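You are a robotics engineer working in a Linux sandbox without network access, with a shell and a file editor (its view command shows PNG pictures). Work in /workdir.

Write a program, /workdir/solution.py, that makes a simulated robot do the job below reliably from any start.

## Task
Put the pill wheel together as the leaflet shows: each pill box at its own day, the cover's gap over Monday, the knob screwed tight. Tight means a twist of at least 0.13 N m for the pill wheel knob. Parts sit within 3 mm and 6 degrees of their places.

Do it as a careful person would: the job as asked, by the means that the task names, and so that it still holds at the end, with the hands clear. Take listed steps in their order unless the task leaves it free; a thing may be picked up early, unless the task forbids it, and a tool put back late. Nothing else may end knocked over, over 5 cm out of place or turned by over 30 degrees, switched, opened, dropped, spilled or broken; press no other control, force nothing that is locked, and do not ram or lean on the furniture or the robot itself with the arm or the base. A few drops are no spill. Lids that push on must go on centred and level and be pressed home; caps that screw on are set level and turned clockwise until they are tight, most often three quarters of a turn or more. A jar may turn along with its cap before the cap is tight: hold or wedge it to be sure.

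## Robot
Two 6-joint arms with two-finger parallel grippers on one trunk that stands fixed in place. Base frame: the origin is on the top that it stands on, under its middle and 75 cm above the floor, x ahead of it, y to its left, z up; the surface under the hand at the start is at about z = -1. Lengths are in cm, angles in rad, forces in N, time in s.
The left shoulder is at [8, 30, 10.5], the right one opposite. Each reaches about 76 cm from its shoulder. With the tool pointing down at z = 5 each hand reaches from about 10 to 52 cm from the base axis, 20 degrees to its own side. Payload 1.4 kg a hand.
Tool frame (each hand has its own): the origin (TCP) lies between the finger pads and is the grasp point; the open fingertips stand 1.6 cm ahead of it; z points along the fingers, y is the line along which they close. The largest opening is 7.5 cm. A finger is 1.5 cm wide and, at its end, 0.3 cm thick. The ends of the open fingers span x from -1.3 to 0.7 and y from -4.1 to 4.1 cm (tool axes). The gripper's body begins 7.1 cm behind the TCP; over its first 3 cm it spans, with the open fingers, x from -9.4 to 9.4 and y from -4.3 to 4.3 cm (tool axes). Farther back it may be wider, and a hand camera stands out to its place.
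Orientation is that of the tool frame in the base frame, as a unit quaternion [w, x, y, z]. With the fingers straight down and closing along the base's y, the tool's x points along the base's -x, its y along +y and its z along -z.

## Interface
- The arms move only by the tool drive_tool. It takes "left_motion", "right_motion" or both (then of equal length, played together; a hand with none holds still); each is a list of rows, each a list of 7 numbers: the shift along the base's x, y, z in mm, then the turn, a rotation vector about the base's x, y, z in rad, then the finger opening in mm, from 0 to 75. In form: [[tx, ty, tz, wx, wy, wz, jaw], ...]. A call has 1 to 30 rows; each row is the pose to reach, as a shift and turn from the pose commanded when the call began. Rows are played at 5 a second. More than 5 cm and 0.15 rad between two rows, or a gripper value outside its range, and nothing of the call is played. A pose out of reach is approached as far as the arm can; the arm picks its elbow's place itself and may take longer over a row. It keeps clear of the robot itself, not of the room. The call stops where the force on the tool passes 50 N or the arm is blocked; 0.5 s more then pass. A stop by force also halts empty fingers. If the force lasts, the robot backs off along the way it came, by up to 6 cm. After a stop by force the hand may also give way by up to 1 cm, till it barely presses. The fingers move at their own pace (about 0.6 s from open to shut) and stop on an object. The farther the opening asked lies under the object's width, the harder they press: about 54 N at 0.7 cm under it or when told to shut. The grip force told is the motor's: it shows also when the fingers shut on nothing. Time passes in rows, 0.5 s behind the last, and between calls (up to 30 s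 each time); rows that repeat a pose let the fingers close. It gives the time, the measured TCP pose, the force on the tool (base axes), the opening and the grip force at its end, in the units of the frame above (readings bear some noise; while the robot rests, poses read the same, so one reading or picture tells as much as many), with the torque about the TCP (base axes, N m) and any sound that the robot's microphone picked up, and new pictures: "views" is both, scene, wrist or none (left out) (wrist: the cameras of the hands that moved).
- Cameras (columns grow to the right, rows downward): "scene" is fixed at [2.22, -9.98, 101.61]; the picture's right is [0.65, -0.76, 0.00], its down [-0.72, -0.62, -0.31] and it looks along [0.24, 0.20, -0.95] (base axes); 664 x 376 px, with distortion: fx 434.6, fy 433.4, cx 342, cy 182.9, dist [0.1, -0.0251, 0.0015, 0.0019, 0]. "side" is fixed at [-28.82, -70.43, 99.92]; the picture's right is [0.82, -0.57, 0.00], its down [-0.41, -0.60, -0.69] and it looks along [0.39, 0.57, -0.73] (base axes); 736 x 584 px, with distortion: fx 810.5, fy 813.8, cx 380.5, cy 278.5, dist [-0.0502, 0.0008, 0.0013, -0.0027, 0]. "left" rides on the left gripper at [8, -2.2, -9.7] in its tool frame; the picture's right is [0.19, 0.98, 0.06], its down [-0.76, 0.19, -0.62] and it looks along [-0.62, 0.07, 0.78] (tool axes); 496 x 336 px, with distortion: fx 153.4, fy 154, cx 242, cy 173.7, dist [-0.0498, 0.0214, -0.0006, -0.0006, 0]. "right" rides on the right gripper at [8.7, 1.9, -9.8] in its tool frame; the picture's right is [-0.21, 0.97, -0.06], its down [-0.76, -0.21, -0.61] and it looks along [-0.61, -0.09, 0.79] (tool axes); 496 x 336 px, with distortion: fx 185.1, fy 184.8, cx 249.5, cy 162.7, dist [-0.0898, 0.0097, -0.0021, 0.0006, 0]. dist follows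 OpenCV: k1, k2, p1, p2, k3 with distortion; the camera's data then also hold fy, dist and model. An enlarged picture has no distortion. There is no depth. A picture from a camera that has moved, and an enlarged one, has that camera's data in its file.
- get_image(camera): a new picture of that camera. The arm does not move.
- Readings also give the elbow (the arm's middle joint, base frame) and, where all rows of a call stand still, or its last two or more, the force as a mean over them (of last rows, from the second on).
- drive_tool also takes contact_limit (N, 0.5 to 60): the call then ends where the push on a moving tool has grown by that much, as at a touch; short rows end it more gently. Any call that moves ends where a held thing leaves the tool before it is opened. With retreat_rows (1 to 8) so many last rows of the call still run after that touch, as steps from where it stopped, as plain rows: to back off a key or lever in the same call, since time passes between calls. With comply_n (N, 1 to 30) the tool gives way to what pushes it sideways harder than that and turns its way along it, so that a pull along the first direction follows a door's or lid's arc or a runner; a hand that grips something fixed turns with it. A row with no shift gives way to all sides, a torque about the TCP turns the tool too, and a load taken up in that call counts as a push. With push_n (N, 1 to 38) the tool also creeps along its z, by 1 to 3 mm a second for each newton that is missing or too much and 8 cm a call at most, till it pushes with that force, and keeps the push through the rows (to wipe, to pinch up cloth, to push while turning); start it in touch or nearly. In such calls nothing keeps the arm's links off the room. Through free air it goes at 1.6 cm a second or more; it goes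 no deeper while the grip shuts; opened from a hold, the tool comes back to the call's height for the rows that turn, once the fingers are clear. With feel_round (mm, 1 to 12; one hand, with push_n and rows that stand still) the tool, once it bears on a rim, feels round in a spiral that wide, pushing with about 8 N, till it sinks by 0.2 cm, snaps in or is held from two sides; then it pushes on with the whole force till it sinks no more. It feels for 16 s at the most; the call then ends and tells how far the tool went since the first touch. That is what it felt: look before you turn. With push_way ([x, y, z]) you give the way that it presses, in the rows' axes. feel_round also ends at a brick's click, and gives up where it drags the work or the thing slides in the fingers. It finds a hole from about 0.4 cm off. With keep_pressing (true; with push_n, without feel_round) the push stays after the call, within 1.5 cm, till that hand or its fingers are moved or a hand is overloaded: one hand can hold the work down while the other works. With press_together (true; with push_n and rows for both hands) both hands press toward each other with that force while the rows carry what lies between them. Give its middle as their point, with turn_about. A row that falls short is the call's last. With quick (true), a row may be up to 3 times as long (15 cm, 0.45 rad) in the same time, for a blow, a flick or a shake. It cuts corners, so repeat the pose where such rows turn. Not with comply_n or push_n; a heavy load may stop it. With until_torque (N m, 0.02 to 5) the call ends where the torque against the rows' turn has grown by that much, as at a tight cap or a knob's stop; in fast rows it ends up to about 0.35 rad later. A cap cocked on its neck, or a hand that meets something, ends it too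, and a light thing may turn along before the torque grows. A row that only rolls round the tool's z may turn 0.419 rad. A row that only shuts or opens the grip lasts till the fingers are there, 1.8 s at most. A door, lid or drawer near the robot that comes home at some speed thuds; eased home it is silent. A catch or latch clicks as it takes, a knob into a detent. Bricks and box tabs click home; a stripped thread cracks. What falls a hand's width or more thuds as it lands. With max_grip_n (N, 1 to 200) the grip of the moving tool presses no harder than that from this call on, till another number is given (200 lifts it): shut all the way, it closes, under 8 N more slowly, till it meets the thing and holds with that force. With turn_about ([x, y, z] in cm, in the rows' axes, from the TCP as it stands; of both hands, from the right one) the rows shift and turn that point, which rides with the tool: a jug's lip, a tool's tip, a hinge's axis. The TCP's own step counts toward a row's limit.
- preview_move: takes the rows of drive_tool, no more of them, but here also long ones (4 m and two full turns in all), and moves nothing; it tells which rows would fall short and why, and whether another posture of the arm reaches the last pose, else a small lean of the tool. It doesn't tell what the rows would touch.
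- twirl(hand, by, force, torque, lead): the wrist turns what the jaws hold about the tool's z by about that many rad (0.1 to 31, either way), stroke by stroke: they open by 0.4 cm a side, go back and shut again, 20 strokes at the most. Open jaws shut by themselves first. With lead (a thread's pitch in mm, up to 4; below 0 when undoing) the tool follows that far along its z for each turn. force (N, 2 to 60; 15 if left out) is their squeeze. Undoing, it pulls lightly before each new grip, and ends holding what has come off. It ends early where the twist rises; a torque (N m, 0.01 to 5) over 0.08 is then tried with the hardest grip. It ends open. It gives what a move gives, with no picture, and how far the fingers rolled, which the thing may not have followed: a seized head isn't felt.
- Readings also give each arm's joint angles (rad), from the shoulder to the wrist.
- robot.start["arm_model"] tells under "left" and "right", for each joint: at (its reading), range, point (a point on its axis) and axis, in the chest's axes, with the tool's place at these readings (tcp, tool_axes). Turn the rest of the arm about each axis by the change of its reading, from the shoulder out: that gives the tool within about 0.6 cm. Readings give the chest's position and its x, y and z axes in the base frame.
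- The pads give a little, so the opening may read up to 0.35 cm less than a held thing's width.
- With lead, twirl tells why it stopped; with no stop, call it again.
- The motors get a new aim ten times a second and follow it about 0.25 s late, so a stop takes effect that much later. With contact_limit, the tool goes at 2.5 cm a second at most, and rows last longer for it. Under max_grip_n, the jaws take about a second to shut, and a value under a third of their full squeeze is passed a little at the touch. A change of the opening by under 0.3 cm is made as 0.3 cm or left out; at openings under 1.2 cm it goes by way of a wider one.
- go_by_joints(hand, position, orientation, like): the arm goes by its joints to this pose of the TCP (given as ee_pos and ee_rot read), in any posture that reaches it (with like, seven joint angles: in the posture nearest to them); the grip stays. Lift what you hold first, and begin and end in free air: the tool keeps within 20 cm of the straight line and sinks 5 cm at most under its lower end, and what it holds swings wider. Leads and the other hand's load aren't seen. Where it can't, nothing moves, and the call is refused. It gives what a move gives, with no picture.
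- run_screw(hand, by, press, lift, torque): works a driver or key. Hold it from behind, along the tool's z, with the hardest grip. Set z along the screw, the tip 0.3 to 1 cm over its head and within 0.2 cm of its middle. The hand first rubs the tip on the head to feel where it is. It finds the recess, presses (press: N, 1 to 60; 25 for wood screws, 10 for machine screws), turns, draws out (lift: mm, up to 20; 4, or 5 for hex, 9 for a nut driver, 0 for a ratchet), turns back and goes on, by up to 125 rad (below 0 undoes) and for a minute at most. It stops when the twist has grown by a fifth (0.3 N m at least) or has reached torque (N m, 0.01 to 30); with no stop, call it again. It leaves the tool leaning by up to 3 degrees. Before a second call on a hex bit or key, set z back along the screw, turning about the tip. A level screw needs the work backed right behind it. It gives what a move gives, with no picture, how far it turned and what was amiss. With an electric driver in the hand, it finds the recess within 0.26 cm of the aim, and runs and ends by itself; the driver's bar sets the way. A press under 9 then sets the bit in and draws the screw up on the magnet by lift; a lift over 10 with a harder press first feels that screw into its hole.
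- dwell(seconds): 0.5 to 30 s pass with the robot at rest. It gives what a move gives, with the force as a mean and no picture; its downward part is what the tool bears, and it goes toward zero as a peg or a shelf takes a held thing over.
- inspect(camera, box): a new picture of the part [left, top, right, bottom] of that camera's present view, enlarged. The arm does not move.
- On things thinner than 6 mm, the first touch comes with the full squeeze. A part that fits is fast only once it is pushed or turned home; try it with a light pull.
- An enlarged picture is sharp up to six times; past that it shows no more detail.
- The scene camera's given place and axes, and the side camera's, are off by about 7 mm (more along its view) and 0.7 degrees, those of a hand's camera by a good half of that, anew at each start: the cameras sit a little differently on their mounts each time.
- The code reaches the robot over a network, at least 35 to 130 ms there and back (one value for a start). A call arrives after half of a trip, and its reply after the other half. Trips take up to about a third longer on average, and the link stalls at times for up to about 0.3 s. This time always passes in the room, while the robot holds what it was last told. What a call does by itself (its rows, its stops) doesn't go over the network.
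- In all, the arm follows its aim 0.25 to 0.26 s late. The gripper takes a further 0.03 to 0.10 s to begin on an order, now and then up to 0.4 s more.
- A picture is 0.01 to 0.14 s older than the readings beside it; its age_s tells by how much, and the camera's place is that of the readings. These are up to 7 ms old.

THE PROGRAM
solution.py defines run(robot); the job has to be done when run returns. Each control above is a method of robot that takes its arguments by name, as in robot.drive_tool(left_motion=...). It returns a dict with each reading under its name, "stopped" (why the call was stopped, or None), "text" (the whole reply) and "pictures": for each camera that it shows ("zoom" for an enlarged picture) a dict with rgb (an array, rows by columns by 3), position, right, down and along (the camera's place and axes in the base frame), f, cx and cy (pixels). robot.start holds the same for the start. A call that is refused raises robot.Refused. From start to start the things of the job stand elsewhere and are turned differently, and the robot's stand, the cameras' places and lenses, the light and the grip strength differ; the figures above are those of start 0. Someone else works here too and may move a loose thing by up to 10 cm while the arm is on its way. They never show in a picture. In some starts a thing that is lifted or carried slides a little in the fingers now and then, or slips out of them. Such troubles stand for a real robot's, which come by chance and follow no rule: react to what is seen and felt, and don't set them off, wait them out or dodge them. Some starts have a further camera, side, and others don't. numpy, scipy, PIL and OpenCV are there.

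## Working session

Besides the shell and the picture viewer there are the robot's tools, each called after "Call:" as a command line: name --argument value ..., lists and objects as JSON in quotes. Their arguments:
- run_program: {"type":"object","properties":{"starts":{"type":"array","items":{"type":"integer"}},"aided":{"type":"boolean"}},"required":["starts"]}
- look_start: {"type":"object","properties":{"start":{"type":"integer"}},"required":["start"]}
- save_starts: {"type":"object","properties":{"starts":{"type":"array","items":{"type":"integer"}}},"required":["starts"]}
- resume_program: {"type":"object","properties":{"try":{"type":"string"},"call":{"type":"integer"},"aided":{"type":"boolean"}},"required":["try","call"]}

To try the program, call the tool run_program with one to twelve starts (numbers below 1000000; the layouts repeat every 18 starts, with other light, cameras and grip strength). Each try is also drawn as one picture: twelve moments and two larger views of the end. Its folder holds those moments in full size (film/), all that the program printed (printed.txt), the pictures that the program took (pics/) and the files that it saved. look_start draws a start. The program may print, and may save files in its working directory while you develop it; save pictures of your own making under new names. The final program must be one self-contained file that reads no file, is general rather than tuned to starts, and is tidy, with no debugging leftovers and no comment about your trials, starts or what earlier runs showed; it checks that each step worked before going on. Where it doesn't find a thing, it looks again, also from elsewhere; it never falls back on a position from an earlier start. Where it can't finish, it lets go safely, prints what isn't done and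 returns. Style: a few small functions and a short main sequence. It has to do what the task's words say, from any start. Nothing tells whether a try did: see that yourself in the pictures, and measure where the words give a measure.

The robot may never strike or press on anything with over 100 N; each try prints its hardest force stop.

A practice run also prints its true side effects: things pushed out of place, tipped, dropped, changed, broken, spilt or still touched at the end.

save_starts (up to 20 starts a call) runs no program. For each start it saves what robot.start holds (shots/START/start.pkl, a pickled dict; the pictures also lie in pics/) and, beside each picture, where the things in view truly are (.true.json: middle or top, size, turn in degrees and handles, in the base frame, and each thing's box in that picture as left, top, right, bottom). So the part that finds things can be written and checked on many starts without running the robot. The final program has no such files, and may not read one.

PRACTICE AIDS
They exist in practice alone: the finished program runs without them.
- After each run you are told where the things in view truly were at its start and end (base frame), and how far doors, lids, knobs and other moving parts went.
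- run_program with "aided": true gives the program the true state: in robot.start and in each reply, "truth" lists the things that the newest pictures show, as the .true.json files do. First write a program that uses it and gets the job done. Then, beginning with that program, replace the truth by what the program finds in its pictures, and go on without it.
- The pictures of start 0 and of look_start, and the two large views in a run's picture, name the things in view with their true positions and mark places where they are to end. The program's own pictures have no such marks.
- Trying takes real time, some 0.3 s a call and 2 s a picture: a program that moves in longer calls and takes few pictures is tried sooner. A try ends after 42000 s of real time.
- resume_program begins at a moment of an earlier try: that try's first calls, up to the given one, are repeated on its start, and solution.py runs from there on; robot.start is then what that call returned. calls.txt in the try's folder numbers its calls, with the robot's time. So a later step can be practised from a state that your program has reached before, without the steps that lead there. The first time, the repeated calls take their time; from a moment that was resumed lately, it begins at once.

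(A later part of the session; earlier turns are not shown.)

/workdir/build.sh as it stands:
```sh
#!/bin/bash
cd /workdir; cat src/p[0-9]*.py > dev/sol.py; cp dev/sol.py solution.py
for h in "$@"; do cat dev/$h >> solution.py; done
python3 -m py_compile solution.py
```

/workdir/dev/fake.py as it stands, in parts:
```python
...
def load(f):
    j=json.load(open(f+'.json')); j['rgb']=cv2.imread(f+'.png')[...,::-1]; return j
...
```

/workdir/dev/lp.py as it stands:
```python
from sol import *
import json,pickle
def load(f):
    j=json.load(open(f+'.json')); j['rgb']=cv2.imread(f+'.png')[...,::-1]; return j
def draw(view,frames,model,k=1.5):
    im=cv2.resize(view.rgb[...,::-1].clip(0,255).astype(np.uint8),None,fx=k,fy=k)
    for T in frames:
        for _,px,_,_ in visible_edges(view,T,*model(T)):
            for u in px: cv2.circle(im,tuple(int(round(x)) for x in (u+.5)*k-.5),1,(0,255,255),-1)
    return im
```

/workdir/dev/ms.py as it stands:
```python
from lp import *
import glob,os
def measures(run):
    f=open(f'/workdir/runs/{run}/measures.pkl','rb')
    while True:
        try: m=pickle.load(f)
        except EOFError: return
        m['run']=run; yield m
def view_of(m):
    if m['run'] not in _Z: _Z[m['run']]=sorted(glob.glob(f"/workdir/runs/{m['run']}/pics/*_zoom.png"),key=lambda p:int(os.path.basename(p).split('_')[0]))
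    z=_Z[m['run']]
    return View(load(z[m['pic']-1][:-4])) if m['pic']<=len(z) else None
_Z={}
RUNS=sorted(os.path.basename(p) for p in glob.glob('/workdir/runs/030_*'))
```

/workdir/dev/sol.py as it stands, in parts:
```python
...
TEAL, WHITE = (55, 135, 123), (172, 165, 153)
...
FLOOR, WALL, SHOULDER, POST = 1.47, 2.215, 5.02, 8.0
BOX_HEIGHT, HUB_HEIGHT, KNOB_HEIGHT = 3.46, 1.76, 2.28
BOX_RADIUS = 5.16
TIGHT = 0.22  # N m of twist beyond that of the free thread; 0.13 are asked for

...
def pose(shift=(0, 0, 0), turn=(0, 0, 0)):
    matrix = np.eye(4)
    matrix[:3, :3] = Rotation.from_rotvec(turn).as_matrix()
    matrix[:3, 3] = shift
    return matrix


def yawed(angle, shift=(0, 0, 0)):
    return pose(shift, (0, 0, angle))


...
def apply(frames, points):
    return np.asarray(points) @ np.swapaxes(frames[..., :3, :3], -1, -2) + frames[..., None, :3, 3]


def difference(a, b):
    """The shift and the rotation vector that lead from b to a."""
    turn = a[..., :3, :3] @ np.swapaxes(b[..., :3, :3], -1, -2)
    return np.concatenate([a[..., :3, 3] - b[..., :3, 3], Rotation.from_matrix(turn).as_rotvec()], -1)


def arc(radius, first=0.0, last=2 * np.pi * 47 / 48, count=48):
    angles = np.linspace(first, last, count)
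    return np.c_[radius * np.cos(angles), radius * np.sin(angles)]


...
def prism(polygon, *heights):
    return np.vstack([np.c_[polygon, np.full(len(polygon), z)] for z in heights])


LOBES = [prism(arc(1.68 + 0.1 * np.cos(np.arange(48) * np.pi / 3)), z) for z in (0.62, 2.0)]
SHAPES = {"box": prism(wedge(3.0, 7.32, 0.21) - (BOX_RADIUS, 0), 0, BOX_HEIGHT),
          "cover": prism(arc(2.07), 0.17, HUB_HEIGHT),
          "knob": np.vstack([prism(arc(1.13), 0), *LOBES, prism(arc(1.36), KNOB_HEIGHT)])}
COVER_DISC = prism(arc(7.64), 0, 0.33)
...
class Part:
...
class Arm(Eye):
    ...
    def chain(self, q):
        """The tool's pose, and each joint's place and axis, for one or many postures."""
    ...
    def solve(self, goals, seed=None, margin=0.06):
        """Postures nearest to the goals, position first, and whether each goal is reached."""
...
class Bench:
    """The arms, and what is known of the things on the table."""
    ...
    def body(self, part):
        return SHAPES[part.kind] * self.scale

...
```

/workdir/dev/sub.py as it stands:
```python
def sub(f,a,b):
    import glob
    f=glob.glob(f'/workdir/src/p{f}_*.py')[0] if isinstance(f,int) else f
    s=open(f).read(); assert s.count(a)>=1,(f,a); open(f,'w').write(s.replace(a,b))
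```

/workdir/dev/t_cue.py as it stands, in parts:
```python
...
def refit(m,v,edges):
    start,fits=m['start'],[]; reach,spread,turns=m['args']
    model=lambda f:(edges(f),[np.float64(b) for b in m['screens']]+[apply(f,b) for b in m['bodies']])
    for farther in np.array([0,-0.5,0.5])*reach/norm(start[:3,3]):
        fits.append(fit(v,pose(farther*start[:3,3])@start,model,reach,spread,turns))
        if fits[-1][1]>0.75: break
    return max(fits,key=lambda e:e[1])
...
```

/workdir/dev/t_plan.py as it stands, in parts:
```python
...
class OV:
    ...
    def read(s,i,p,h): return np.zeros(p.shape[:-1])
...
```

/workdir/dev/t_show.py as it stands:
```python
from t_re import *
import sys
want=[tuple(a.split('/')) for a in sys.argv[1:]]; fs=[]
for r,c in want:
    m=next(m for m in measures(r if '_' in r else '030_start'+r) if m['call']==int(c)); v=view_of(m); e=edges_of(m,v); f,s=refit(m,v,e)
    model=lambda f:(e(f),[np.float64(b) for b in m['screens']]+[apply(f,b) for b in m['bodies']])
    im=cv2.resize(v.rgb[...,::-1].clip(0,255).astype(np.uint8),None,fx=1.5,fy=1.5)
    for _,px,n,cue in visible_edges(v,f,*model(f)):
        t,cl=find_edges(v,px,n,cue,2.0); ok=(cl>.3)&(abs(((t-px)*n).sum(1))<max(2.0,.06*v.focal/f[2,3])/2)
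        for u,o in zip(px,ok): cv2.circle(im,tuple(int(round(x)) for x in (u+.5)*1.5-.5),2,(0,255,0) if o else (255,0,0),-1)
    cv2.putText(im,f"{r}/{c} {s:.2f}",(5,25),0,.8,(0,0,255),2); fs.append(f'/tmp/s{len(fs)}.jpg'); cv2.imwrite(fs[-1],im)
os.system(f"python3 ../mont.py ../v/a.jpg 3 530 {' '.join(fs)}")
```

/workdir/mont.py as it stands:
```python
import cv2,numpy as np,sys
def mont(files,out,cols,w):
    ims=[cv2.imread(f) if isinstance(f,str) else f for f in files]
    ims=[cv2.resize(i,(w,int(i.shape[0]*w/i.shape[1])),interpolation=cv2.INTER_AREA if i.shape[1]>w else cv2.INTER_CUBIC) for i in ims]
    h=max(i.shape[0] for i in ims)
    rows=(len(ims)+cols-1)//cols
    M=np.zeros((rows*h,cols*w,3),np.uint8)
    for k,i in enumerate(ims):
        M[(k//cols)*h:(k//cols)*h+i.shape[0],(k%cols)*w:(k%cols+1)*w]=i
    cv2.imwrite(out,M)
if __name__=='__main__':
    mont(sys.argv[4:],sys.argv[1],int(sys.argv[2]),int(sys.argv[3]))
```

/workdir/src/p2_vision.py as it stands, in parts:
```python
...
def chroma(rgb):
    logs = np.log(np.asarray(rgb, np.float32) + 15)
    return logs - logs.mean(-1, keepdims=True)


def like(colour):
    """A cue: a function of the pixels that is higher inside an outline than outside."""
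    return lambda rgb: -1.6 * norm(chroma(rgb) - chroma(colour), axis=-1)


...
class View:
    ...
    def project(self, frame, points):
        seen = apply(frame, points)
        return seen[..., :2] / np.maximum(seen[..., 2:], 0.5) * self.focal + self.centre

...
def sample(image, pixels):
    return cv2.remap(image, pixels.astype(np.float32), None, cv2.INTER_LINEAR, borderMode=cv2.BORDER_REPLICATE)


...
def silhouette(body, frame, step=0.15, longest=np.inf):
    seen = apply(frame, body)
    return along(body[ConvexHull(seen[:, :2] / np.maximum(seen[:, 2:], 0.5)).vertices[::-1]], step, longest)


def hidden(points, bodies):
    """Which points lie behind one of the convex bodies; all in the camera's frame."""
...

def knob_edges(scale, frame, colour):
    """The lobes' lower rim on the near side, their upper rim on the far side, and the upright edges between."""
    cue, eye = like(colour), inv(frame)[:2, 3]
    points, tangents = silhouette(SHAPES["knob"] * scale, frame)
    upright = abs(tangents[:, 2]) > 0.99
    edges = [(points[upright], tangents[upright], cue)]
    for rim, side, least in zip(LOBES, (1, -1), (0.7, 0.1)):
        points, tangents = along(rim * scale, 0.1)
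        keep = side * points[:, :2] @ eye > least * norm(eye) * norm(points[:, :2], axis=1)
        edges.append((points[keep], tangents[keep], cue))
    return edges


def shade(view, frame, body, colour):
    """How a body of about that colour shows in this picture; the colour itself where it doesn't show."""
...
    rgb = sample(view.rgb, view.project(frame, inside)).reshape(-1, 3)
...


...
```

View /workdir/v/a.jpg

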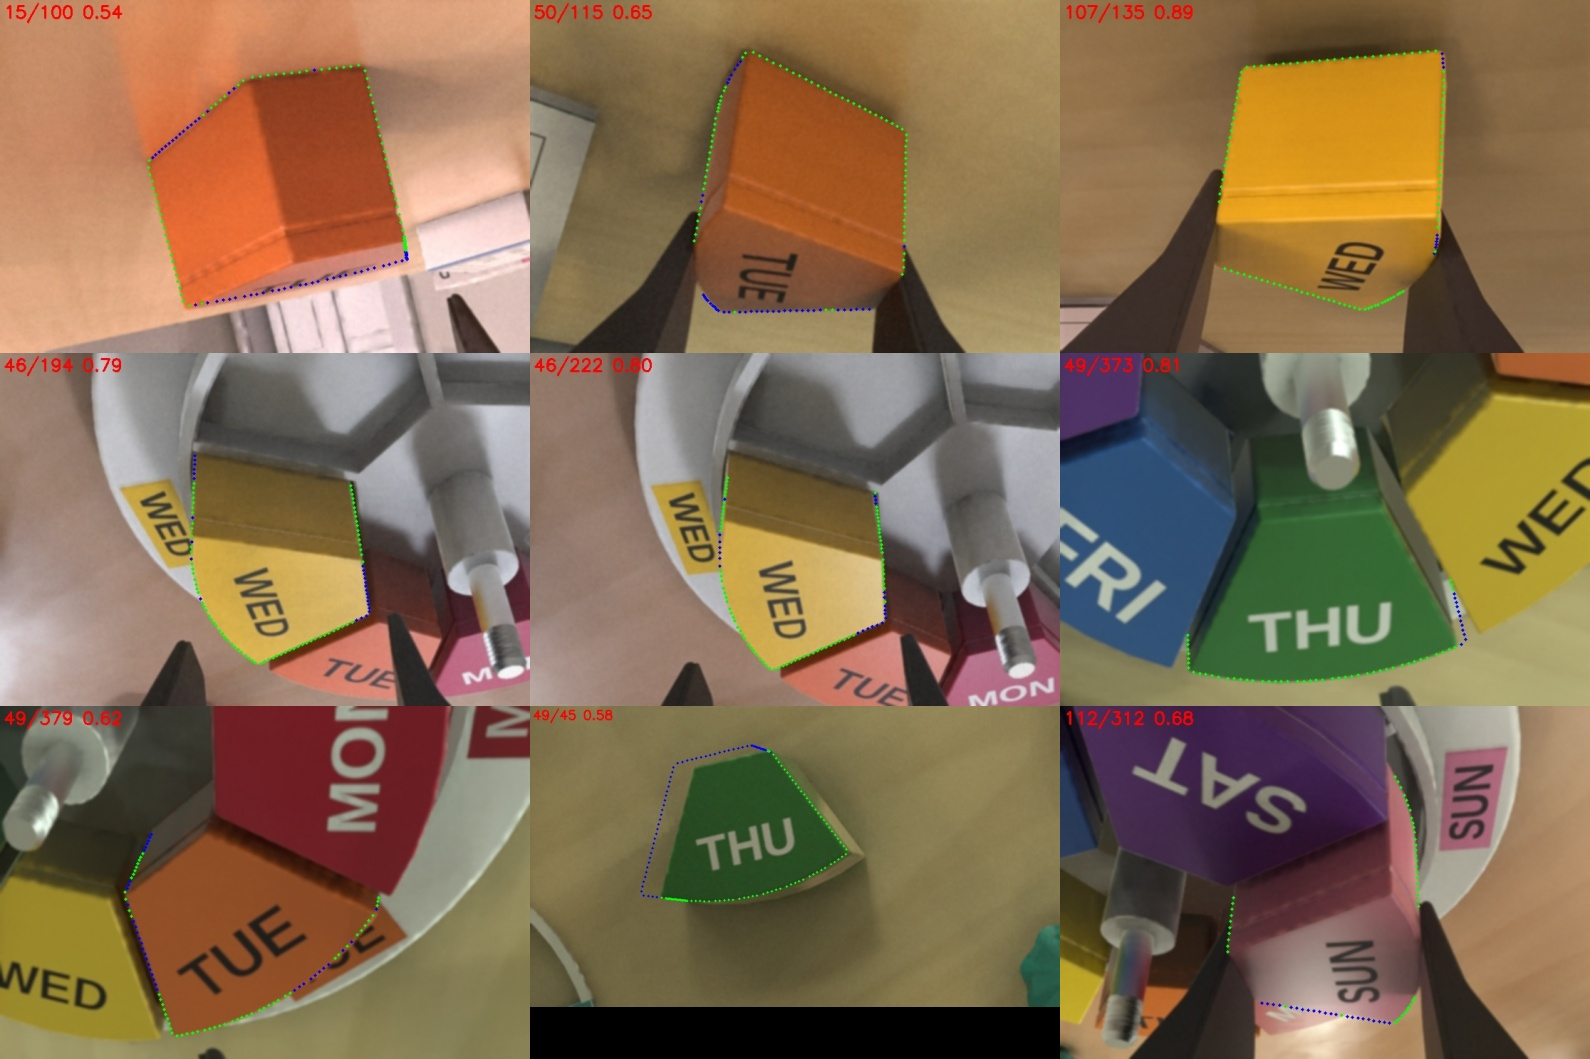

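```bash
cd /workdir; PYTHONPATH=dev:$PYTHONPATH python3 - <<'E'
from sub import sub
sub(2,'''-0.6 * norm(chroma(rgb) - chroma(colour), axis=-1) / norm(chroma(colour))''','''-1.6 * norm(chroma(rgb) - chroma(colour), axis=-1)''')
sub(2,'''    inside = np.linspace(body.mean(0), body, 6)[1:-1]
    rgb = sample(view.rgb, view.project(frame, inside)).reshape(-1, 3)
    shown = np.median(rgb[np.argsort(-like(colour)(rgb))[:len(rgb) // 3]], 0)
    return shown if like(colour)(shown) > -0.42 else colour
''','''    cue, inside = like(colour), np.linspace(body.mean(0), body, 6)[1:-1]
    rgb = sample(view.rgb, view.project(frame, inside)).reshape(-1, 3)
    shown = np.median(rgb[np.argsort(-cue(rgb))[:len(rgb) // 3]], 0)
    return shown if cue(shown) > 0.7 * cue(WHITE) else colour
''')
E
./build.sh dbg.py; cd dev; export OMP_NUM_THREADS=1 OPENBLAS_NUM_THREADS=1; time timeout 560 python3 t_re.py box,knob,cover /tmp/re_box.pkl | tail -90
```

```text
Fri 110 [0.55 0.76 0.84 0.94] [0.66 0.78 0.84 0.94]
Mon 95 [0.76 0.76 0.84 0.96] [0.76 0.79 0.87 0.96]
Sat 95 [0.77 0.79 0.85 0.93] [0.76 0.79 0.84 0.94]
Sun 162 [0.24 0.28 0.34 0.85] [0.7  0.75 0.84 0.98]
Thu 104 [0.67 0.74 0.78 0.9 ] [0.66 0.77 0.8  0.92]
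Tue 107 [0.56 0.64 0.76 0.92] [0.75 0.78 0.81 0.95]
Wed 111 [0.62 0.73 0.8  0.94] [0.61 0.73 0.82 0.94]
cov 101 [0.68 0.72 0.77 0.89] [0.68 0.72 0.77 0.89]
kno 329 [0.6  0.63 0.71 0.84] [0.62 0.66 0.72 0.84]
101 79 Mon r 1.2 0.1 0.76 0.90 d 2.0 from guess 3.3 2.3
101 102 Tue s 0.8 0.01 0.57 0.57 d 0.1 from guess 8.1 8.0
101 135 Tue r 1.2 0.1 0.72 0.79 d 2.6 from guess 6.2 4.5
101 246 Thu r 1.2 0.1 0.83 0.86 d 2.4 from guess 0.8 2.5
101 365 Sun r 0.6 0.03 0.62 0.82 d 8.3 from guess 7.1 1.7
101 368 Sun r 0.6 0.03 0.74 0.97 d 1.8 from guess 1.7 0.7
107 135 Wed l 0.8 0.03 0.98 0.86 d 1.2 from guess 0.4 0.8
107 137 Wed l 0.8 0.03 0.96 0.87 d 1.3 from guess 0.4 1.7
107 207 Thu r 1.2 0.1 0.82 0.84 d 1.2 from guess 1.1 2.2
107 424 Sun r 0.8 0.03 0.81 0.95 d 2.9 from guess 3.2 0.4
107 451 Mon r 0.6 0.03 0.86 0.79 d 1.6 from guess 1.2 1.6
107 452 Tue r 0.6 0.03 0.66 0.78 d 6.6 from guess 5.4 1.3
107 454 Thu r 0.6 0.03 0.80 0.78 d 4.5 from guess 4.0 1.0
111 42 Fri s 0.8 0.01 0.55 0.66 d 9.1 from guess 3.0 9.7
111 393 Thu r 0.6 0.03 0.83 0.80 d 1.4 from guess 3.7 2.3
112 374 kno r 0.8 0.03 0.63 0.63 d 0.0 from guess 7.7 7.7
112 376 kno r 0.8 0.03 0.60 0.66 d 0.1 from guess 0.3 0.4
112 381 kno r 0.8 0.03 0.49 0.58 d 4.2 from guess 1.1 3.3
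116 410 Fri r 0.6 0.03 0.84 0.86 d 2.0 from guess 3.0 2.7
15 311 Sat r 0.6 0.03 0.92 0.96 d 2.2 from guess 0.9 2.8
42 354 kno l 0.8 0.03 0.67 0.66 d 0.0 from guess 3.2 3.2
46 39 Mon s 0.8 0.01 0.85 1.00 d 2.0 from guess 9.7 9.3
46 43 Fri s 0.8 0.01 1.00 0.98 d 1.4 from guess 8.1 9.3
46 71 Sun r 0.8 0.01 0.62 0.99 d 4.1 from guess 4.1 7.3
46 194 Wed r 1.2 0.1 0.81 0.80 d 3.8 from guess 5.2 1.5
46 197 Wed r 1.6 0.15 0.74 0.73 d 4.5 from guess 1.8 5.0
46 222 Wed r 1.2 0.1 0.81 0.82 d 3.3 from guess 4.2 1.2
46 225 Wed r 1.6 0.15 0.62 0.61 d 0.2 from guess 3.7 3.6
46 398 Sun r 0.6 0.03 0.41 0.46 d 5.7 from guess 3.1 8.6
46 407 Sun r 0.8 0.01 0.64 0.96 d 5.0 from guess 4.1 7.5
46 473 Sun r 0.6 0.03 0.46 0.47 d 3.4 from guess 3.5 1.4
46 591 Sun r 0.8 0.03 0.52 0.52 d 0.1 from guess 11.4 11.4
49 43 Tue s 0.8 0.01 0.56 0.96 d 3.9 from guess 11.5 9.2
49 45 Thu s 0.8 0.01 0.58 0.58 d 0.0 from guess 6.1 6.1
49 99 Thu s 0.8 0.01 0.58 0.58 d 0.0 from guess 6.1 6.1
49 108 Tue s 0.6 0.03 0.09 0.44 d 1.8 from guess 2.5 2.9
49 112 Tue s 0.6 0.03 0.07 0.42 d 3.5 from guess 2.5 4.7
49 351 Sun r 0.8 0.03 0.78 0.81 d 1.5 from guess 1.1 0.5
49 371 Tue r 0.6 0.03 0.63 0.83 d 10.1 from guess 8.4 1.8
49 373 Thu r 0.6 0.03 0.77 0.81 d 3.5 from guess 1.4 4.0
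50 535 kno l 0.8 0.03 0.67 0.62 d 1.7 from guess 1.3 0.5
50 560 kno l 0.8 0.03 0.49 0.55 d 2.6 from guess 1.5 4.1
50 582 kno l 0.8 0.03 0.61 0.64 d 0.1 from guess 3.6 3.6
50 624 kno l 0.8 0.03 0.56 0.51 d 7.5 from guess 2.0 5.5
50 681 kno l 0.8 0.03 0.62 0.62 d 0.3 from guess 0.9 1.2
50 724 kno r 0.8 0.01 0.62 0.66 d 0.7 from guess 0.6 1.2
50 734 kno r 0.8 0.01 0.61 0.66 d 0.0 from guess 2.1 2.1
50 845 kno r 0.8 0.01 0.63 0.63 d 0.0 from guess 1.6 1.6
50 888 kno r 0.8 0.01 0.62 0.65 d 0.1 from guess 1.6 1.5
real	5m10.931s
user	9m12.802s
sys	0m22.875s
```

```bash
cd /workdir/dev; python3 t_show.py 112/374 112/376 112/381 50/535 50/560 50/624 50/681 50/734 50/845
```

```text
(no output)
```

View /workdir/v/a.jpg

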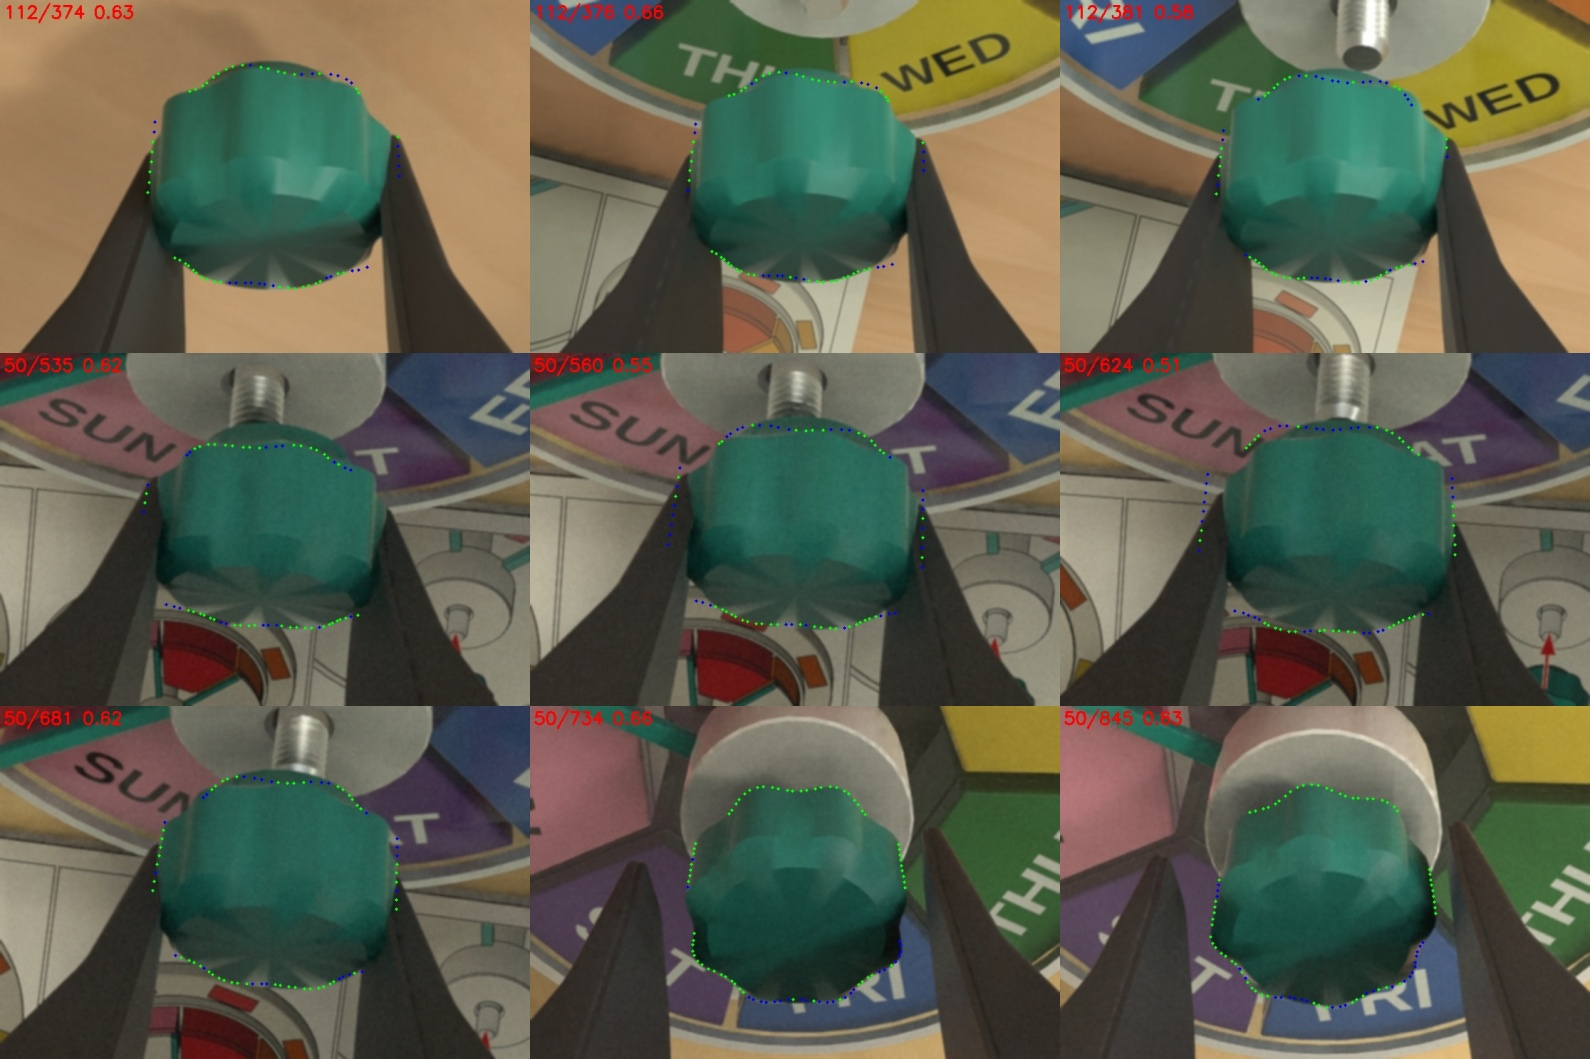

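```bash
cd /workdir; for r in runs/030_*; do echo "== ${r#runs/030_} $(grep -c 'LOWER kno' $r/log.txt) lowers; $(grep 'PLAN knob' $r/log.txt | sed 's/.*PLAN knob \([a-z]*\).*lean (\([0-9]*\)).* \([TF]\).*/\1\2\3/' | tr '\n' ' ') cam $(grep 'LOWER kno' $r/log.txt | head -1 | sed 's/.*cam//') | cov $(grep -c 'LOWER cov' $r/log.txt) box $(grep -c 'LOWER [A-Z]' $r/log.txt)"; done; grep "LOWER kno" runs/030_start50/log.txt | cut -c1-130
```

```text
== start101 1 lowers; right0T right0T  cam  (-8 2 11) L (28) | cov 1 box 7
== start107 1 lowers; right0T right0T  cam  (-2 -8 11) L (33) | cov 1 box 10
== start111 1 lowers; right0T right0T right0T  cam  (-8 2 11) L (30) | cov 1 box 8
== start112 1 lowers; right20T right0T right10T  cam  (-7 -4 11) L (34) | cov 1 box 7
== start116 1 lowers; right0T right0T right0T right0T right0T right10T  cam  (-6 -4 11) L (38) | cov 1 box 7
== start15 2 lowers; right0T right0T  cam  (-9 3 12) L (42) | cov 1 box 8
== start42 7 lowers; left20T left0T  cam  (-10 -3 9) L (40) | cov 1 box 9
== start46 0 lowers;  cam  | cov 0 box 8
== start49 1 lowers; right0T right0T  cam  (-3 7 11) L (33) | cov 1 box 7
== start50 7 lowers; left30T left30T right0T  cam  (-7 -9 7) L (38) | cov 2 box 10
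[532 764s] LOWER kno (-1.4) (-0.6 -1.3 13.5 -0.4 0.7 27.8) aim (0.0 0.0) cam (-7 -9 7) L (38)
[554 789s] LOWER kno (1.9) (0.6 -2.3 10.2 -0.4 -1.0 30.0) aim (-0.2 -2.1) cam (-7 -10 7) L (34)
[607 869s] LOWER kno (-1.9) (0.1 -0.4 14.0 -1.1 -1.7 -18.1) aim (0.0 0.0) cam (1 -11 7) L (44)
[620 884s] LOWER kno (1.9) (0.2 -3.0 10.1 0.3 -1.5 -17.1) aim (-0.5 -2.5) cam (1 -11 7) L (37)
[648 918s] LOWER kno (2.7) (-0.2 -1.3 9.3 2.9 1.2 -27.4) aim (-0.1 -0.5) cam (2 -11 7) L (37)
[678 956s] LOWER kno (-0.9) (0.2 4.9 13.0 3.0 -3.5 -5.9) aim (0.9 4.3) cam (3 -11 7) L (39)
[703 986s] LOWER kno (3.8) (0.1 0.2 8.3 3.0 -0.3 -26.0) aim (-0.9 0.1) cam (2 -11 7) L (28)
```

```bash
cd /workdir/dev; cat > t_knob.py <<'E'
from ms import *
from t_cue import refit
from multiprocessing import Pool
def pieces(r=1.68,a=0.1,z0=0.62,z1=2.0,rt=1.36,zt=2.28,rs=1.13,zs=0.0,at=0.0):
    w=np.cos(np.arange(48)*np.pi/3)
    rings=np.array([prism(arc(r+a*w),z0),prism(arc(r+a*w),z1),prism(arc(rt+at*w),zt)])
    return [prism(arc(rs),zs,1)]+[rings[:,np.r_[-3:4,21:28]+6*k].reshape(-1,3) for k in range(4)]
def kedges(P,scale,frame,colour):
    edges,cue=[],like(colour)
    for piece in P:
        points,tangents=silhouette(piece*scale,frame,0.1)
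        keep=~hidden(2*apply(frame,points),[apply(frame,o*scale) for o in P if o is not piece])
        edges.append((points[keep],tangents[keep],cue))
    return edges
def data(every=1):
    D=[]
    for run in RUNS:
        ms=[m for m in measures(run) if m['what'][1]=='knob' and m['eye']!='scene']
        held=[m for m in ms if m['args'][1][3]==0.03]; rest=[m for m in ms if m['args'][1][3]!=0.03]
        D+=held[::every]+rest[::7*every]
    return D
def job(a):
    m,kw=a; v=view_of(m); sc=m['what'][3]
    if kw is None: return refit(m,v,partial(part_edges,Part('knob','knob',TEAL),sc,v))
    P=pieces(**kw); return refit(m,v,lambda f:kedges(P,sc,f,shade(v,f,SHAPES['knob']*sc,TEAL)))
if __name__=='__main__':
    import sys
    cv2.setNumThreads(1); D=data(); held=np.array([m['args'][1][3]==0.03 for m in D]); print(len(D),held.sum())
    with Pool(2) as p:
        for kw in eval(sys.argv[1]):
            R=p.map(job,[(m,kw) for m in D]); s=np.array([r[1] for r in R])
            j=[norm(difference(R[i][0],R[i-1][0])[:3])*10 for i in range(1,len(D)) if held[i] and held[i-1] and 0<D[i]['call']-D[i-1]['call']<12]
            print(kw,'held',np.round(np.percentile(s[held],[0,10,50]),2),round(s[held].mean(),3),'rest',np.round(np.percentile(s[~held],[0,10,50]),2),round(s[~held].mean(),3),'jump',np.round(np.percentile(j,[50,75,90,100]),1),flush=True)
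E
export OMP_NUM_THREADS=1 OPENBLAS_NUM_THREADS=1; time timeout 560 python3 t_knob.py "[None,{},dict(zt=2.2),dict(zt=2.35),dict(rt=1.25),dict(z0=.7),dict(z0=.54),dict(rs=1.05),dict(rs=1.2),dict(z1=1.9),dict(at=.08),dict(a=.08),dict(a=.12)]"
```

```text
88 46
None held [0.51 0.63 0.78] 0.777 rest [0.66 0.73 0.84] 0.818 jump [0.3 1.2 3.2 3.8]
{} held [0.86 0.89 0.94] 0.933 rest [0.68 0.79 0.87] 0.864 jump [0.2 0.5 0.8 4.4]
{'zt': 2.2} held [0.74 0.76 0.82] 0.831 rest [0.67 0.77 0.84] 0.837 jump [0.3 0.9 1.  4.6]
{'zt': 2.35} held [0.75 0.87 0.96] 0.936 rest [0.71 0.8  0.87] 0.869 jump [0.2 0.4 0.8 4.1]
{'rt': 1.25} held [0.75 0.79 0.84] 0.852 rest [0.67 0.75 0.84] 0.834 jump [0.3 0.6 1.  4.2]
{'z0': 0.7} held [0.79 0.84 0.91] 0.905 rest [0.63 0.73 0.84] 0.828 jump [0.2 0.3 0.6 3.4]
{'z0': 0.54} held [0.7  0.73 0.88] 0.853 rest [0.71 0.76 0.84] 0.836 jump [0.4 0.6 1.9 3.9]
{'rs': 1.05} held [0.66 0.74 0.89] 0.865 rest [0.68 0.79 0.87] 0.862 jump [0.3 0.4 1.7 4. ]
{'rs': 1.2} held [0.75 0.86 0.92] 0.909 rest [0.67 0.79 0.86] 0.86 jump [0.4 0.6 1.1 3.4]
{'z1': 1.9} held [0.8  0.89 0.93] 0.925 rest [0.67 0.72 0.84] 0.83 jump [0.3 0.4 0.5 3.9]
{'at': 0.08} held [0.8  0.83 0.86] 0.87 rest [0.67 0.79 0.85] 0.847 jump [0.3 0.5 0.8 4.9]
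{'a': 0.08} held [0.85 0.89 0.95] 0.944 rest [0.76 0.8  0.87] 0.862 jump [0.2 0.4 0.9 4.3]
{'a': 0.12} held [0.77 0.86 0.91] 0.899 rest [0.65 0.77 0.84] 0.833 jump [0.3 0.4 0.9 4.2]
real	2m44.257s
user	5m2.465s
sys	0m6.689s
```

```bash
cd /workdir/dev; cat >> t_knob.py <<'E'
            if kw is None: R0=R
            else:
                d=np.array([(inv(a[0])@b[0])[:3,3]*10 for a,b in zip(R0,R)]); print('   dz held',np.round(np.percentile(d[held,2],[10,50,90]),1),'rest',np.round(np.percentile(d[~held,2],[10,50,90]),1))
E
export OMP_NUM_THREADS=1 OPENBLAS_NUM_THREADS=1; time timeout 560 python3 t_knob.py "[None]+[{**dict(zt=2.31,a=.085,z0=.64,rs=1.15),**k} for k in [{},dict(rt=1.42),dict(rt=1.42,zt=2.28),dict(z1=1.95),dict(z1=2.05),dict(r=1.71),dict(r=1.65),dict(zs=.08,rs=1.2),dict(zs=-.08,rs=1.1)]]"
```

```text
88 46
None held [0.51 0.63 0.78] 0.777 rest [0.66 0.73 0.84] 0.818 jump [0.3 1.2 3.2 3.8]
{'zt': 2.31, 'a': 0.085, 'z0': 0.64, 'rs': 1.15} held [0.87 0.89 0.96] 0.952 rest [0.76 0.82 0.88] 0.873 jump [0.2 0.4 0.6 3.9]
   dz held [-3.2 -0.4  0.1] rest [0.2 0.3 0.5]
{'zt': 2.31, 'a': 0.085, 'z0': 0.64, 'rs': 1.15, 'rt': 1.42} held [0.75 0.8  0.91] 0.897 rest [0.72 0.76 0.81] 0.82 jump [0.4 0.8 1.6 3.4]
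   dz held [-3.7 -1.3 -0. ] rest [-0.4  0.   0.5]
{'zt': 2.28, 'a': 0.085, 'z0': 0.64, 'rs': 1.15, 'rt': 1.42} held [0.84 0.89 0.95] 0.942 rest [0.72 0.79 0.86] 0.856 jump [0.3 0.6 1.  3.8]
   dz held [-3.2 -0.8 -0.2] rest [-0.1  0.   0.3]
{'zt': 2.31, 'a': 0.085, 'z0': 0.64, 'rs': 1.15, 'z1': 1.95} held [0.8  0.87 0.95] 0.934 rest [0.74 0.77 0.87] 0.856 jump [0.2 0.4 0.8 3.7]
   dz held [-3.2 -0.2  0.3] rest [0.3 0.5 1.2]
{'zt': 2.31, 'a': 0.085, 'z0': 0.64, 'rs': 1.15, 'z1': 2.05} held [0.83 0.87 0.93] 0.927 rest [0.73 0.78 0.85] 0.845 jump [0.3 0.5 1.  3.9]
   dz held [-3.2 -0.6 -0.1] rest [-0.5 -0.2  0.3]
{'zt': 2.31, 'a': 0.085, 'z0': 0.64, 'rs': 1.15, 'r': 1.71} held [0.86 0.91 0.95] 0.947 rest [0.73 0.81 0.88] 0.868 jump [0.2 0.3 0.6 4.4]
   dz held [-3.3 -1.4 -0.9] rest [-1.6 -1.3 -0.8]
{'zt': 2.31, 'a': 0.085, 'z0': 0.64, 'rs': 1.15, 'r': 1.65} held [0.75 0.77 0.87] 0.867 rest [0.71 0.77 0.86] 0.854 jump [0.2 0.8 1.  3.4]
   dz held [-3.1  0.5  1.4] rest [1.4 1.7 2.6]
{'zt': 2.31, 'a': 0.085, 'z0': 0.64, 'rs': 1.2, 'zs': 0.08} held [0.88 0.9  0.96] 0.954 rest [0.76 0.82 0.88] 0.876 jump [0.1 0.4 0.6 4.1]
   dz held [-3.1 -0.4  0.1] rest [0.2 0.3 0.5]
{'zt': 2.31, 'a': 0.085, 'z0': 0.64, 'rs': 1.1, 'zs': -0.08} held [0.75 0.78 0.91] 0.893 rest [0.76 0.82 0.88] 0.871 jump [0.3 0.4 0.6 3.9]
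   dz held [-3.1 -0.4  0.1] rest [0.2 0.3 0.5]
real	1m53.187s
user	3m33.602s
sys	0m4.606s
```

```bash
cd /workdir; PYTHONPATH=dev:$PYTHONPATH python3 - <<'E'
from sub import sub
sub(1,'''LOBES = [prism(arc(1.68 + 0.1 * np.cos(np.arange(48) * np.pi / 3)), z) for z in (0.62, 2.0)]
''','''KNOB_HEAD = np.vstack([prism(arc(1.685 + 0.085 * np.cos(np.arange(48) * np.pi / 3)), 0.64, 2.0), prism(arc(1.36), 2.31)])
# The knob in convex pieces: its stem, and four pairs of opposite lobes.
KNOB_PIECES = [prism(arc(1.15), 0, 1)] + [KNOB_HEAD[(np.arange(144) + first) % 24 < 7] for first in (3, 9, 15, 21)]
''')
sub(1,'''"knob": np.vstack([prism(arc(1.13), 0), *LOBES, prism(arc(1.36), KNOB_HEIGHT)])}''','''"knob": np.vstack([prism(arc(1.15), 0), KNOB_HEAD])}''')
sub(1,'''BOX_HEIGHT, HUB_HEIGHT, KNOB_HEIGHT = 3.46, 1.76, 2.28
BOX_RADIUS = 5.16
''','''BOX_HEIGHT, HUB_HEIGHT = 3.46, 1.76
BOX_RADIUS = 5.16  # from the wheel's axis to a box's middle
''')
s=open('src/p2_vision.py').read()
a=s.index('def knob_edges'); b=s.index('def shade')
s=s[:a]+'''def knob_edges(scale, frame, colour):
    """The outline of each piece, where no other piece lies before or behind it."""
    edges, cue = [], like(colour)
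    for piece in KNOB_PIECES:
        points, tangents = silhouette(piece * scale, frame, 0.1)
        others = [apply(frame, other * scale) for other in KNOB_PIECES if other is not piece]
        keep = ~hidden(2 * apply(frame, points), others)
        edges.append((points[keep], tangents[keep], cue))
    return edges


'''+s[b:]
open('src/p2_vision.py','w').write(s)
E
grep -n "KNOB_HEIGHT\|LOBES" src/*; ./build.sh dbg.py; grep -rh -o "as far as the arm can: [^(]*(.\{0,120\}" runs/*/calls.txt runs/*/printed.txt runs/*/log.txt 2>/dev/null | sort | uniq -c | sort -rn | head; grep -rh -o "would fall short: rows[^(]*(.\{0,60\}" runs/*/*.txt | sort | uniq -c | head -5; cd dev; python3 t_show.py 112/374 112/381 50/560 50/624 50/734 46/599; cat t_plan.py
```

```text
      3 as far as the arm can: row 1 (row 1: the arm can't take that pose from this posture; short by 0.0 cm and 0.052 rad)"]
      1 as far as the arm can: row 8 (row 8: joint 4 at its end (1 is at the shoulder); short by 1.9 cm and 0.122 rad)', "right joints allow a turn about the 
      1 as far as the arm can: row 10 (row 10: the arm would meet the other arm; short by 2.2 cm and 0.07 rad)']
      1 as far as the arm can: row 1 (row 1: the arm can't take that pose from this posture; short by 0.0 cm and 0.07 rad)"]
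      1 as far as the arm can: row 1 (row 1: joint 4 at its end (1 is at the shoulder); short by 0.7 cm and 0.017 rad)', "right joints allow a turn about the 
from sol import *
import pickle,json,glob,time,sys
class R:
    def preview_move(s,**k): return dict(text='')
class OV:
    white=None
    def read(s,i,p,h): return np.zeros(p.shape[:-1])
def truth(st):
    th={}
    for f in glob.glob(f'/workdir/shots/{st}/pics/*.true.json'):
        for t in json.load(open(f))['things']: th[t['name']]=t
    return th
def setup(b,th):
    t=th['pill wheel base'];b.table=t['foot_top_z'][0];b.scale=t['size'][0]/19.6
    P=lambda t,d=0:yawed(np.radians(t['yaw']+d),(*t['centre'][:2],b.table))
    b.wheel=P(t,-90)
    for p in b.parts: p.pose=P(th[p.name.lower().replace('box','pill box') if p.kind=='box' else 'pill wheel '+p.name])
    b.cover.pose=b.cover.pose@pose((.38*b.scale,0,0))
    t=th['pill wheel leaflet'];b.leaflet=P(t,90)@pose((-t['size'][1]/2,0,0)); b.overview=OV(); b.ground+=[p.pose[:2,3] for p in b.parts]+list(b.wheel[:2,3]+LABEL_GAPS)
if __name__=='__main__':
  for st in map(int,sys.argv[1:]) if sys.argv[1:] else range(18):
    if st==3: continue
    r=R();r.start=pickle.load(open(f'../shots/{st}/start.pkl','rb'));b=Bench(r);setup(b,truth(st));o=f'{st}: ';t0=time.time()
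    for p in b.parts:
        o+=' '+p.name[:2]+':'
        for i in range(4):
            try: arm,g,goal,fin=plan(b,p)
            except Setback: o+='FAIL';break
            rel=Relief(b,p)
            c=prices(arm,rel,p.pose[None],[g],1.4)[0,0];c2=prices(arm,rel,goal[None],[g],.2)[0,0]
            o+=f"{arm.name[0]}{np.degrees(np.pi-tilt_of(g.pose)):.0f}{'' if g.final else 'c'}"+(f'[{c:.0f},{c2:.0f}]' if c>3 or c2>8 else '')+('' if fin else '>')
            p.pose=goal
            if fin:break
        p.seated=True
    print(o,f'{time.time()-t0:.0f}s')
```

View /workdir/v/a.jpg

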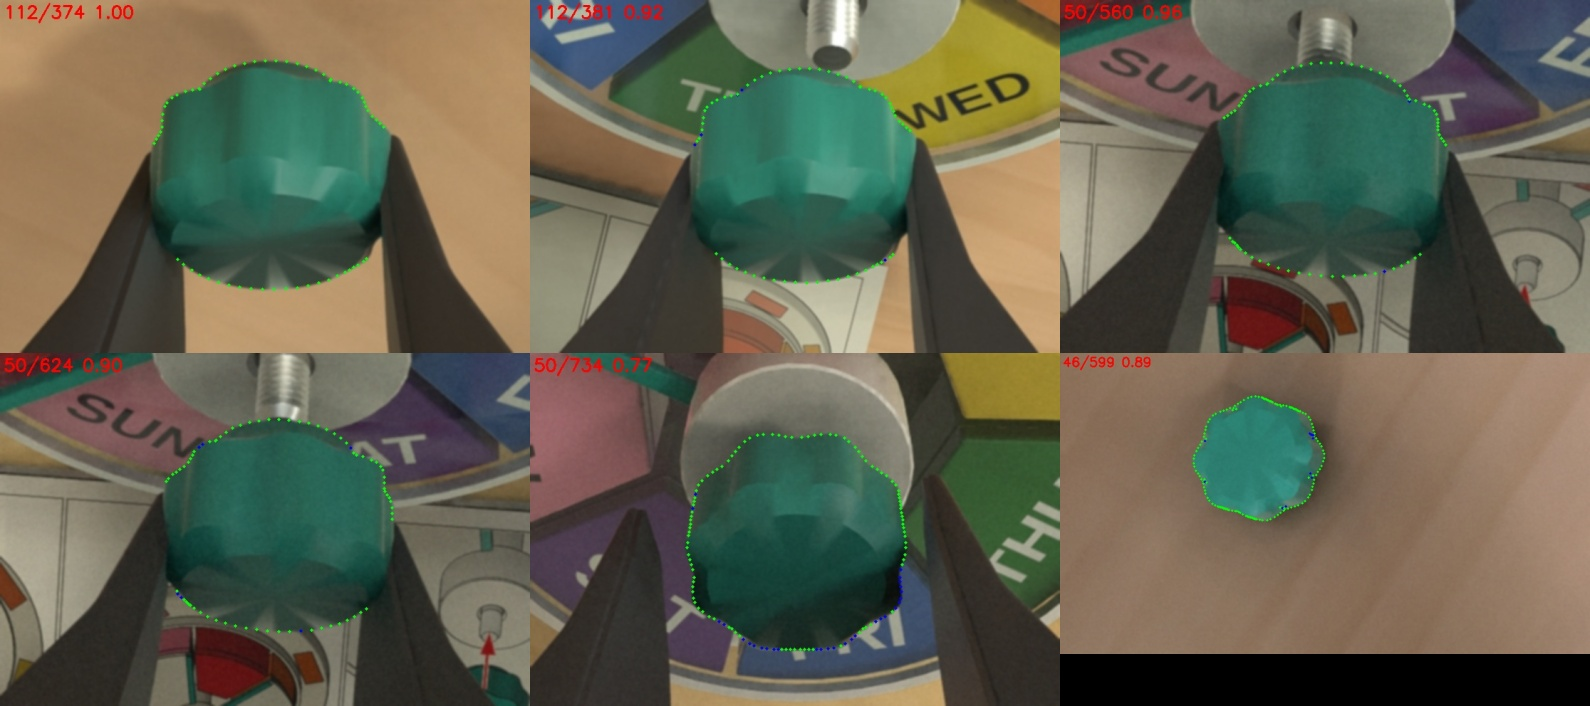

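```bash
cd /workdir/dev; export OMP_NUM_THREADS=1 OPENBLAS_NUM_THREADS=1; python3 - <<'E'
from t_plan import *
r=R();r.start=pickle.load(open('../shots/11/start.pkl','rb'));b=Bench(r)
a=b.arms[0]; q=np.array([1.9*a.axes[0,2],-.3,1.9,1.4,np.pi/2,0]); t,p,_=a.chain(q); print(np.round(p,1),np.round(t[:3,3],1))
a=b.arms[1]
for x,y in((6.3,12.5),(9,10.3)):
  for yaw in (0,1.57,3.14):
    g=yawed(yaw,(x,y,7))@pose(turn=(0,np.pi,0)); q,ok=a.solve(g[None]); print(x,y,yaw,ok,np.round(a.chain(q)[1][0,2:5],1).tolist())
E
grep "^24[89] \|^250 " ../runs/030_start101/joints.txt | cut -c1-170; (python3 t_plan.py 0 1 2 4 5 6 7 8 > /tmp/plan_a0.txt & python3 t_plan.py 9 10 11 12 13 14 15 16 17 > /tmp/plan_a1.txt; wait); cat /tmp/plan_a?.txt
```

```text
[[ 6.  30.   6.4]
 [ 5.4 31.9 10.5]
 [ 7.9 24.5 35.7]
 [-0.1 47.8 41. ]
 [-1.7 52.5 34.2]
 [-0.6 49.3 30.2]] [ 0.2 46.9 16.6]
6.3 12.5 0 [ True] [[7.9, -12.6, 31.8], [10.7, 12.5, 31.0], [11.1, 16.4, 23.6]]
6.3 12.5 1.57 [ True] [[6.1, -8.1, 27.9], [6.3, 16.9, 31.0], [6.3, 20.9, 23.6]]
6.3 12.5 3.14 [ True] [[4.3, -12.6, 31.9], [1.9, 12.5, 31.0], [1.5, 16.4, 23.6]]
9 10.3 0 [ True] [[8.9, -14.4, 33.0], [13.4, 10.3, 31.0], [14.1, 14.2, 23.6]]
9 10.3 1.57 [ True] [[7.3, -10.5, 30.2], [9.0, 14.7, 31.0], [9.3, 18.6, 23.6]]
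9 10.3 3.14 [ True] [[5.5, -14.8, 33.4], [4.6, 10.3, 31.0], [4.5, 14.3, 23.6]]
248 r 14 moved (963.3 62.7 -101.7 13.6 -20.7 478.0) lead (21.1 6.8 21.3 -15.0 -5.2 11.6) F (1.5 -8.8 -2.1) (0.03 0.02 0.07)
250 r 6 moved (13.0 -29.0 116.8 -91.2 -3.6 -11.9) lead (9.9 -30.0 29.6 -21.8 -9.9 -4.6) F (0.4 8.2 1.6) (-0.05 -0.01 -0.07)
0:  Mo:r0>r0 Tu:l10 We:l20 Th:l10>r10 Fr:l10 Sa:r10 Su:r10 co:r0 kn:l0 5s
1:  Mo:l0 Tu:l0 We:r0>l0 Th:l10>l20 Fr:l10 Sa:r0>l0 Su:l0>l0 co:l0 kn:l0 6s
2:  Mo:l0>r0 Tu:r10 We:r10 Th:r20 Fr:r10 Sa:l0>r0 Su:r20 co:r0 kn:r0 5s
4:  Mo:r0 Tu:r0>l0 We:r0 Th:l0c>r10 Fr:r0>r10 Sa:r10 Su:r20 co:r0 kn:r20 6s
5:  Mo:l0>r0 Tu:r10 We:r10 Th:r10 Fr:l20>r10 Sa:r10 Su:r10 co:r0 kn:r0 5s
6:  Mo:l0 Tu:l0>l0 We:l20 Th:l10>l20 Fr:l0 Sa:l0 Su:l20 co:l0 kn:l10 6s
7:  Mo:l0 Tu:l10 We:r0>r0 Th:l10 Fr:r10 Sa:l10 Su:r10 co:r0 kn:l0 5s
8:  Mo:r0>l0 Tu:l0>l20 We:r10c>r0 Th:r0>r10 Fr:r20>r0 Sa:l10 Su:l20 co:r0 kn:r0 6s
9:  Mo:r0 Tu:l20 We:r0 Th:r0 Fr:r10 Sa:r10 Su:r0 co:r0 kn:r0 5s
10:  Mo:l10 Tu:r20 We:l0>r0 Th:r10[6,2] Fr:r0>r0 Sa:l10 Su:l20 co:r0 kn:l0 6s
11:  Mo:r0 Tu:r10 We:r30c>r20 Th:l0c>r0 Fr:r0 Sa:r0 Su:r0>r20 co:r0 kn:r0 6s
12:  Mo:r10 Tu:r10 We:l30 Th:l0 Fr:r10>r0 Sa:l0 Su:r20 co:r0 kn:r0 5s
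13:  Mo:l0 Tu:r0>l10 We:r20 Th:r10 Fr:l0>r10 Sa:l0>r10 Su:r0 co:r0 kn:r0 6s
14:  Mo:r0 Tu:l20 We:l10 Th:l0 Fr:r20 Sa:l0>r10 Su:r20 co:r0 kn:l30 5s
15:  Mo:r20>r0 Tu:r40c>r20 We:r20 Th:r0 Fr:r0 Sa:r10 Su:r20 co:r0 kn:r0 5s
16:  Mo:l30 Tu:r20 We:l0 Th:r20 Fr:l20 Sa:r10 Su:r20 co:r0 kn:r0 5s
17:  Mo:r0>r0 Tu:r0 We:l30 Th:r10 Fr:r0>r10 Sa:r10 Su:l30 co:r0 kn:r0 6s
```

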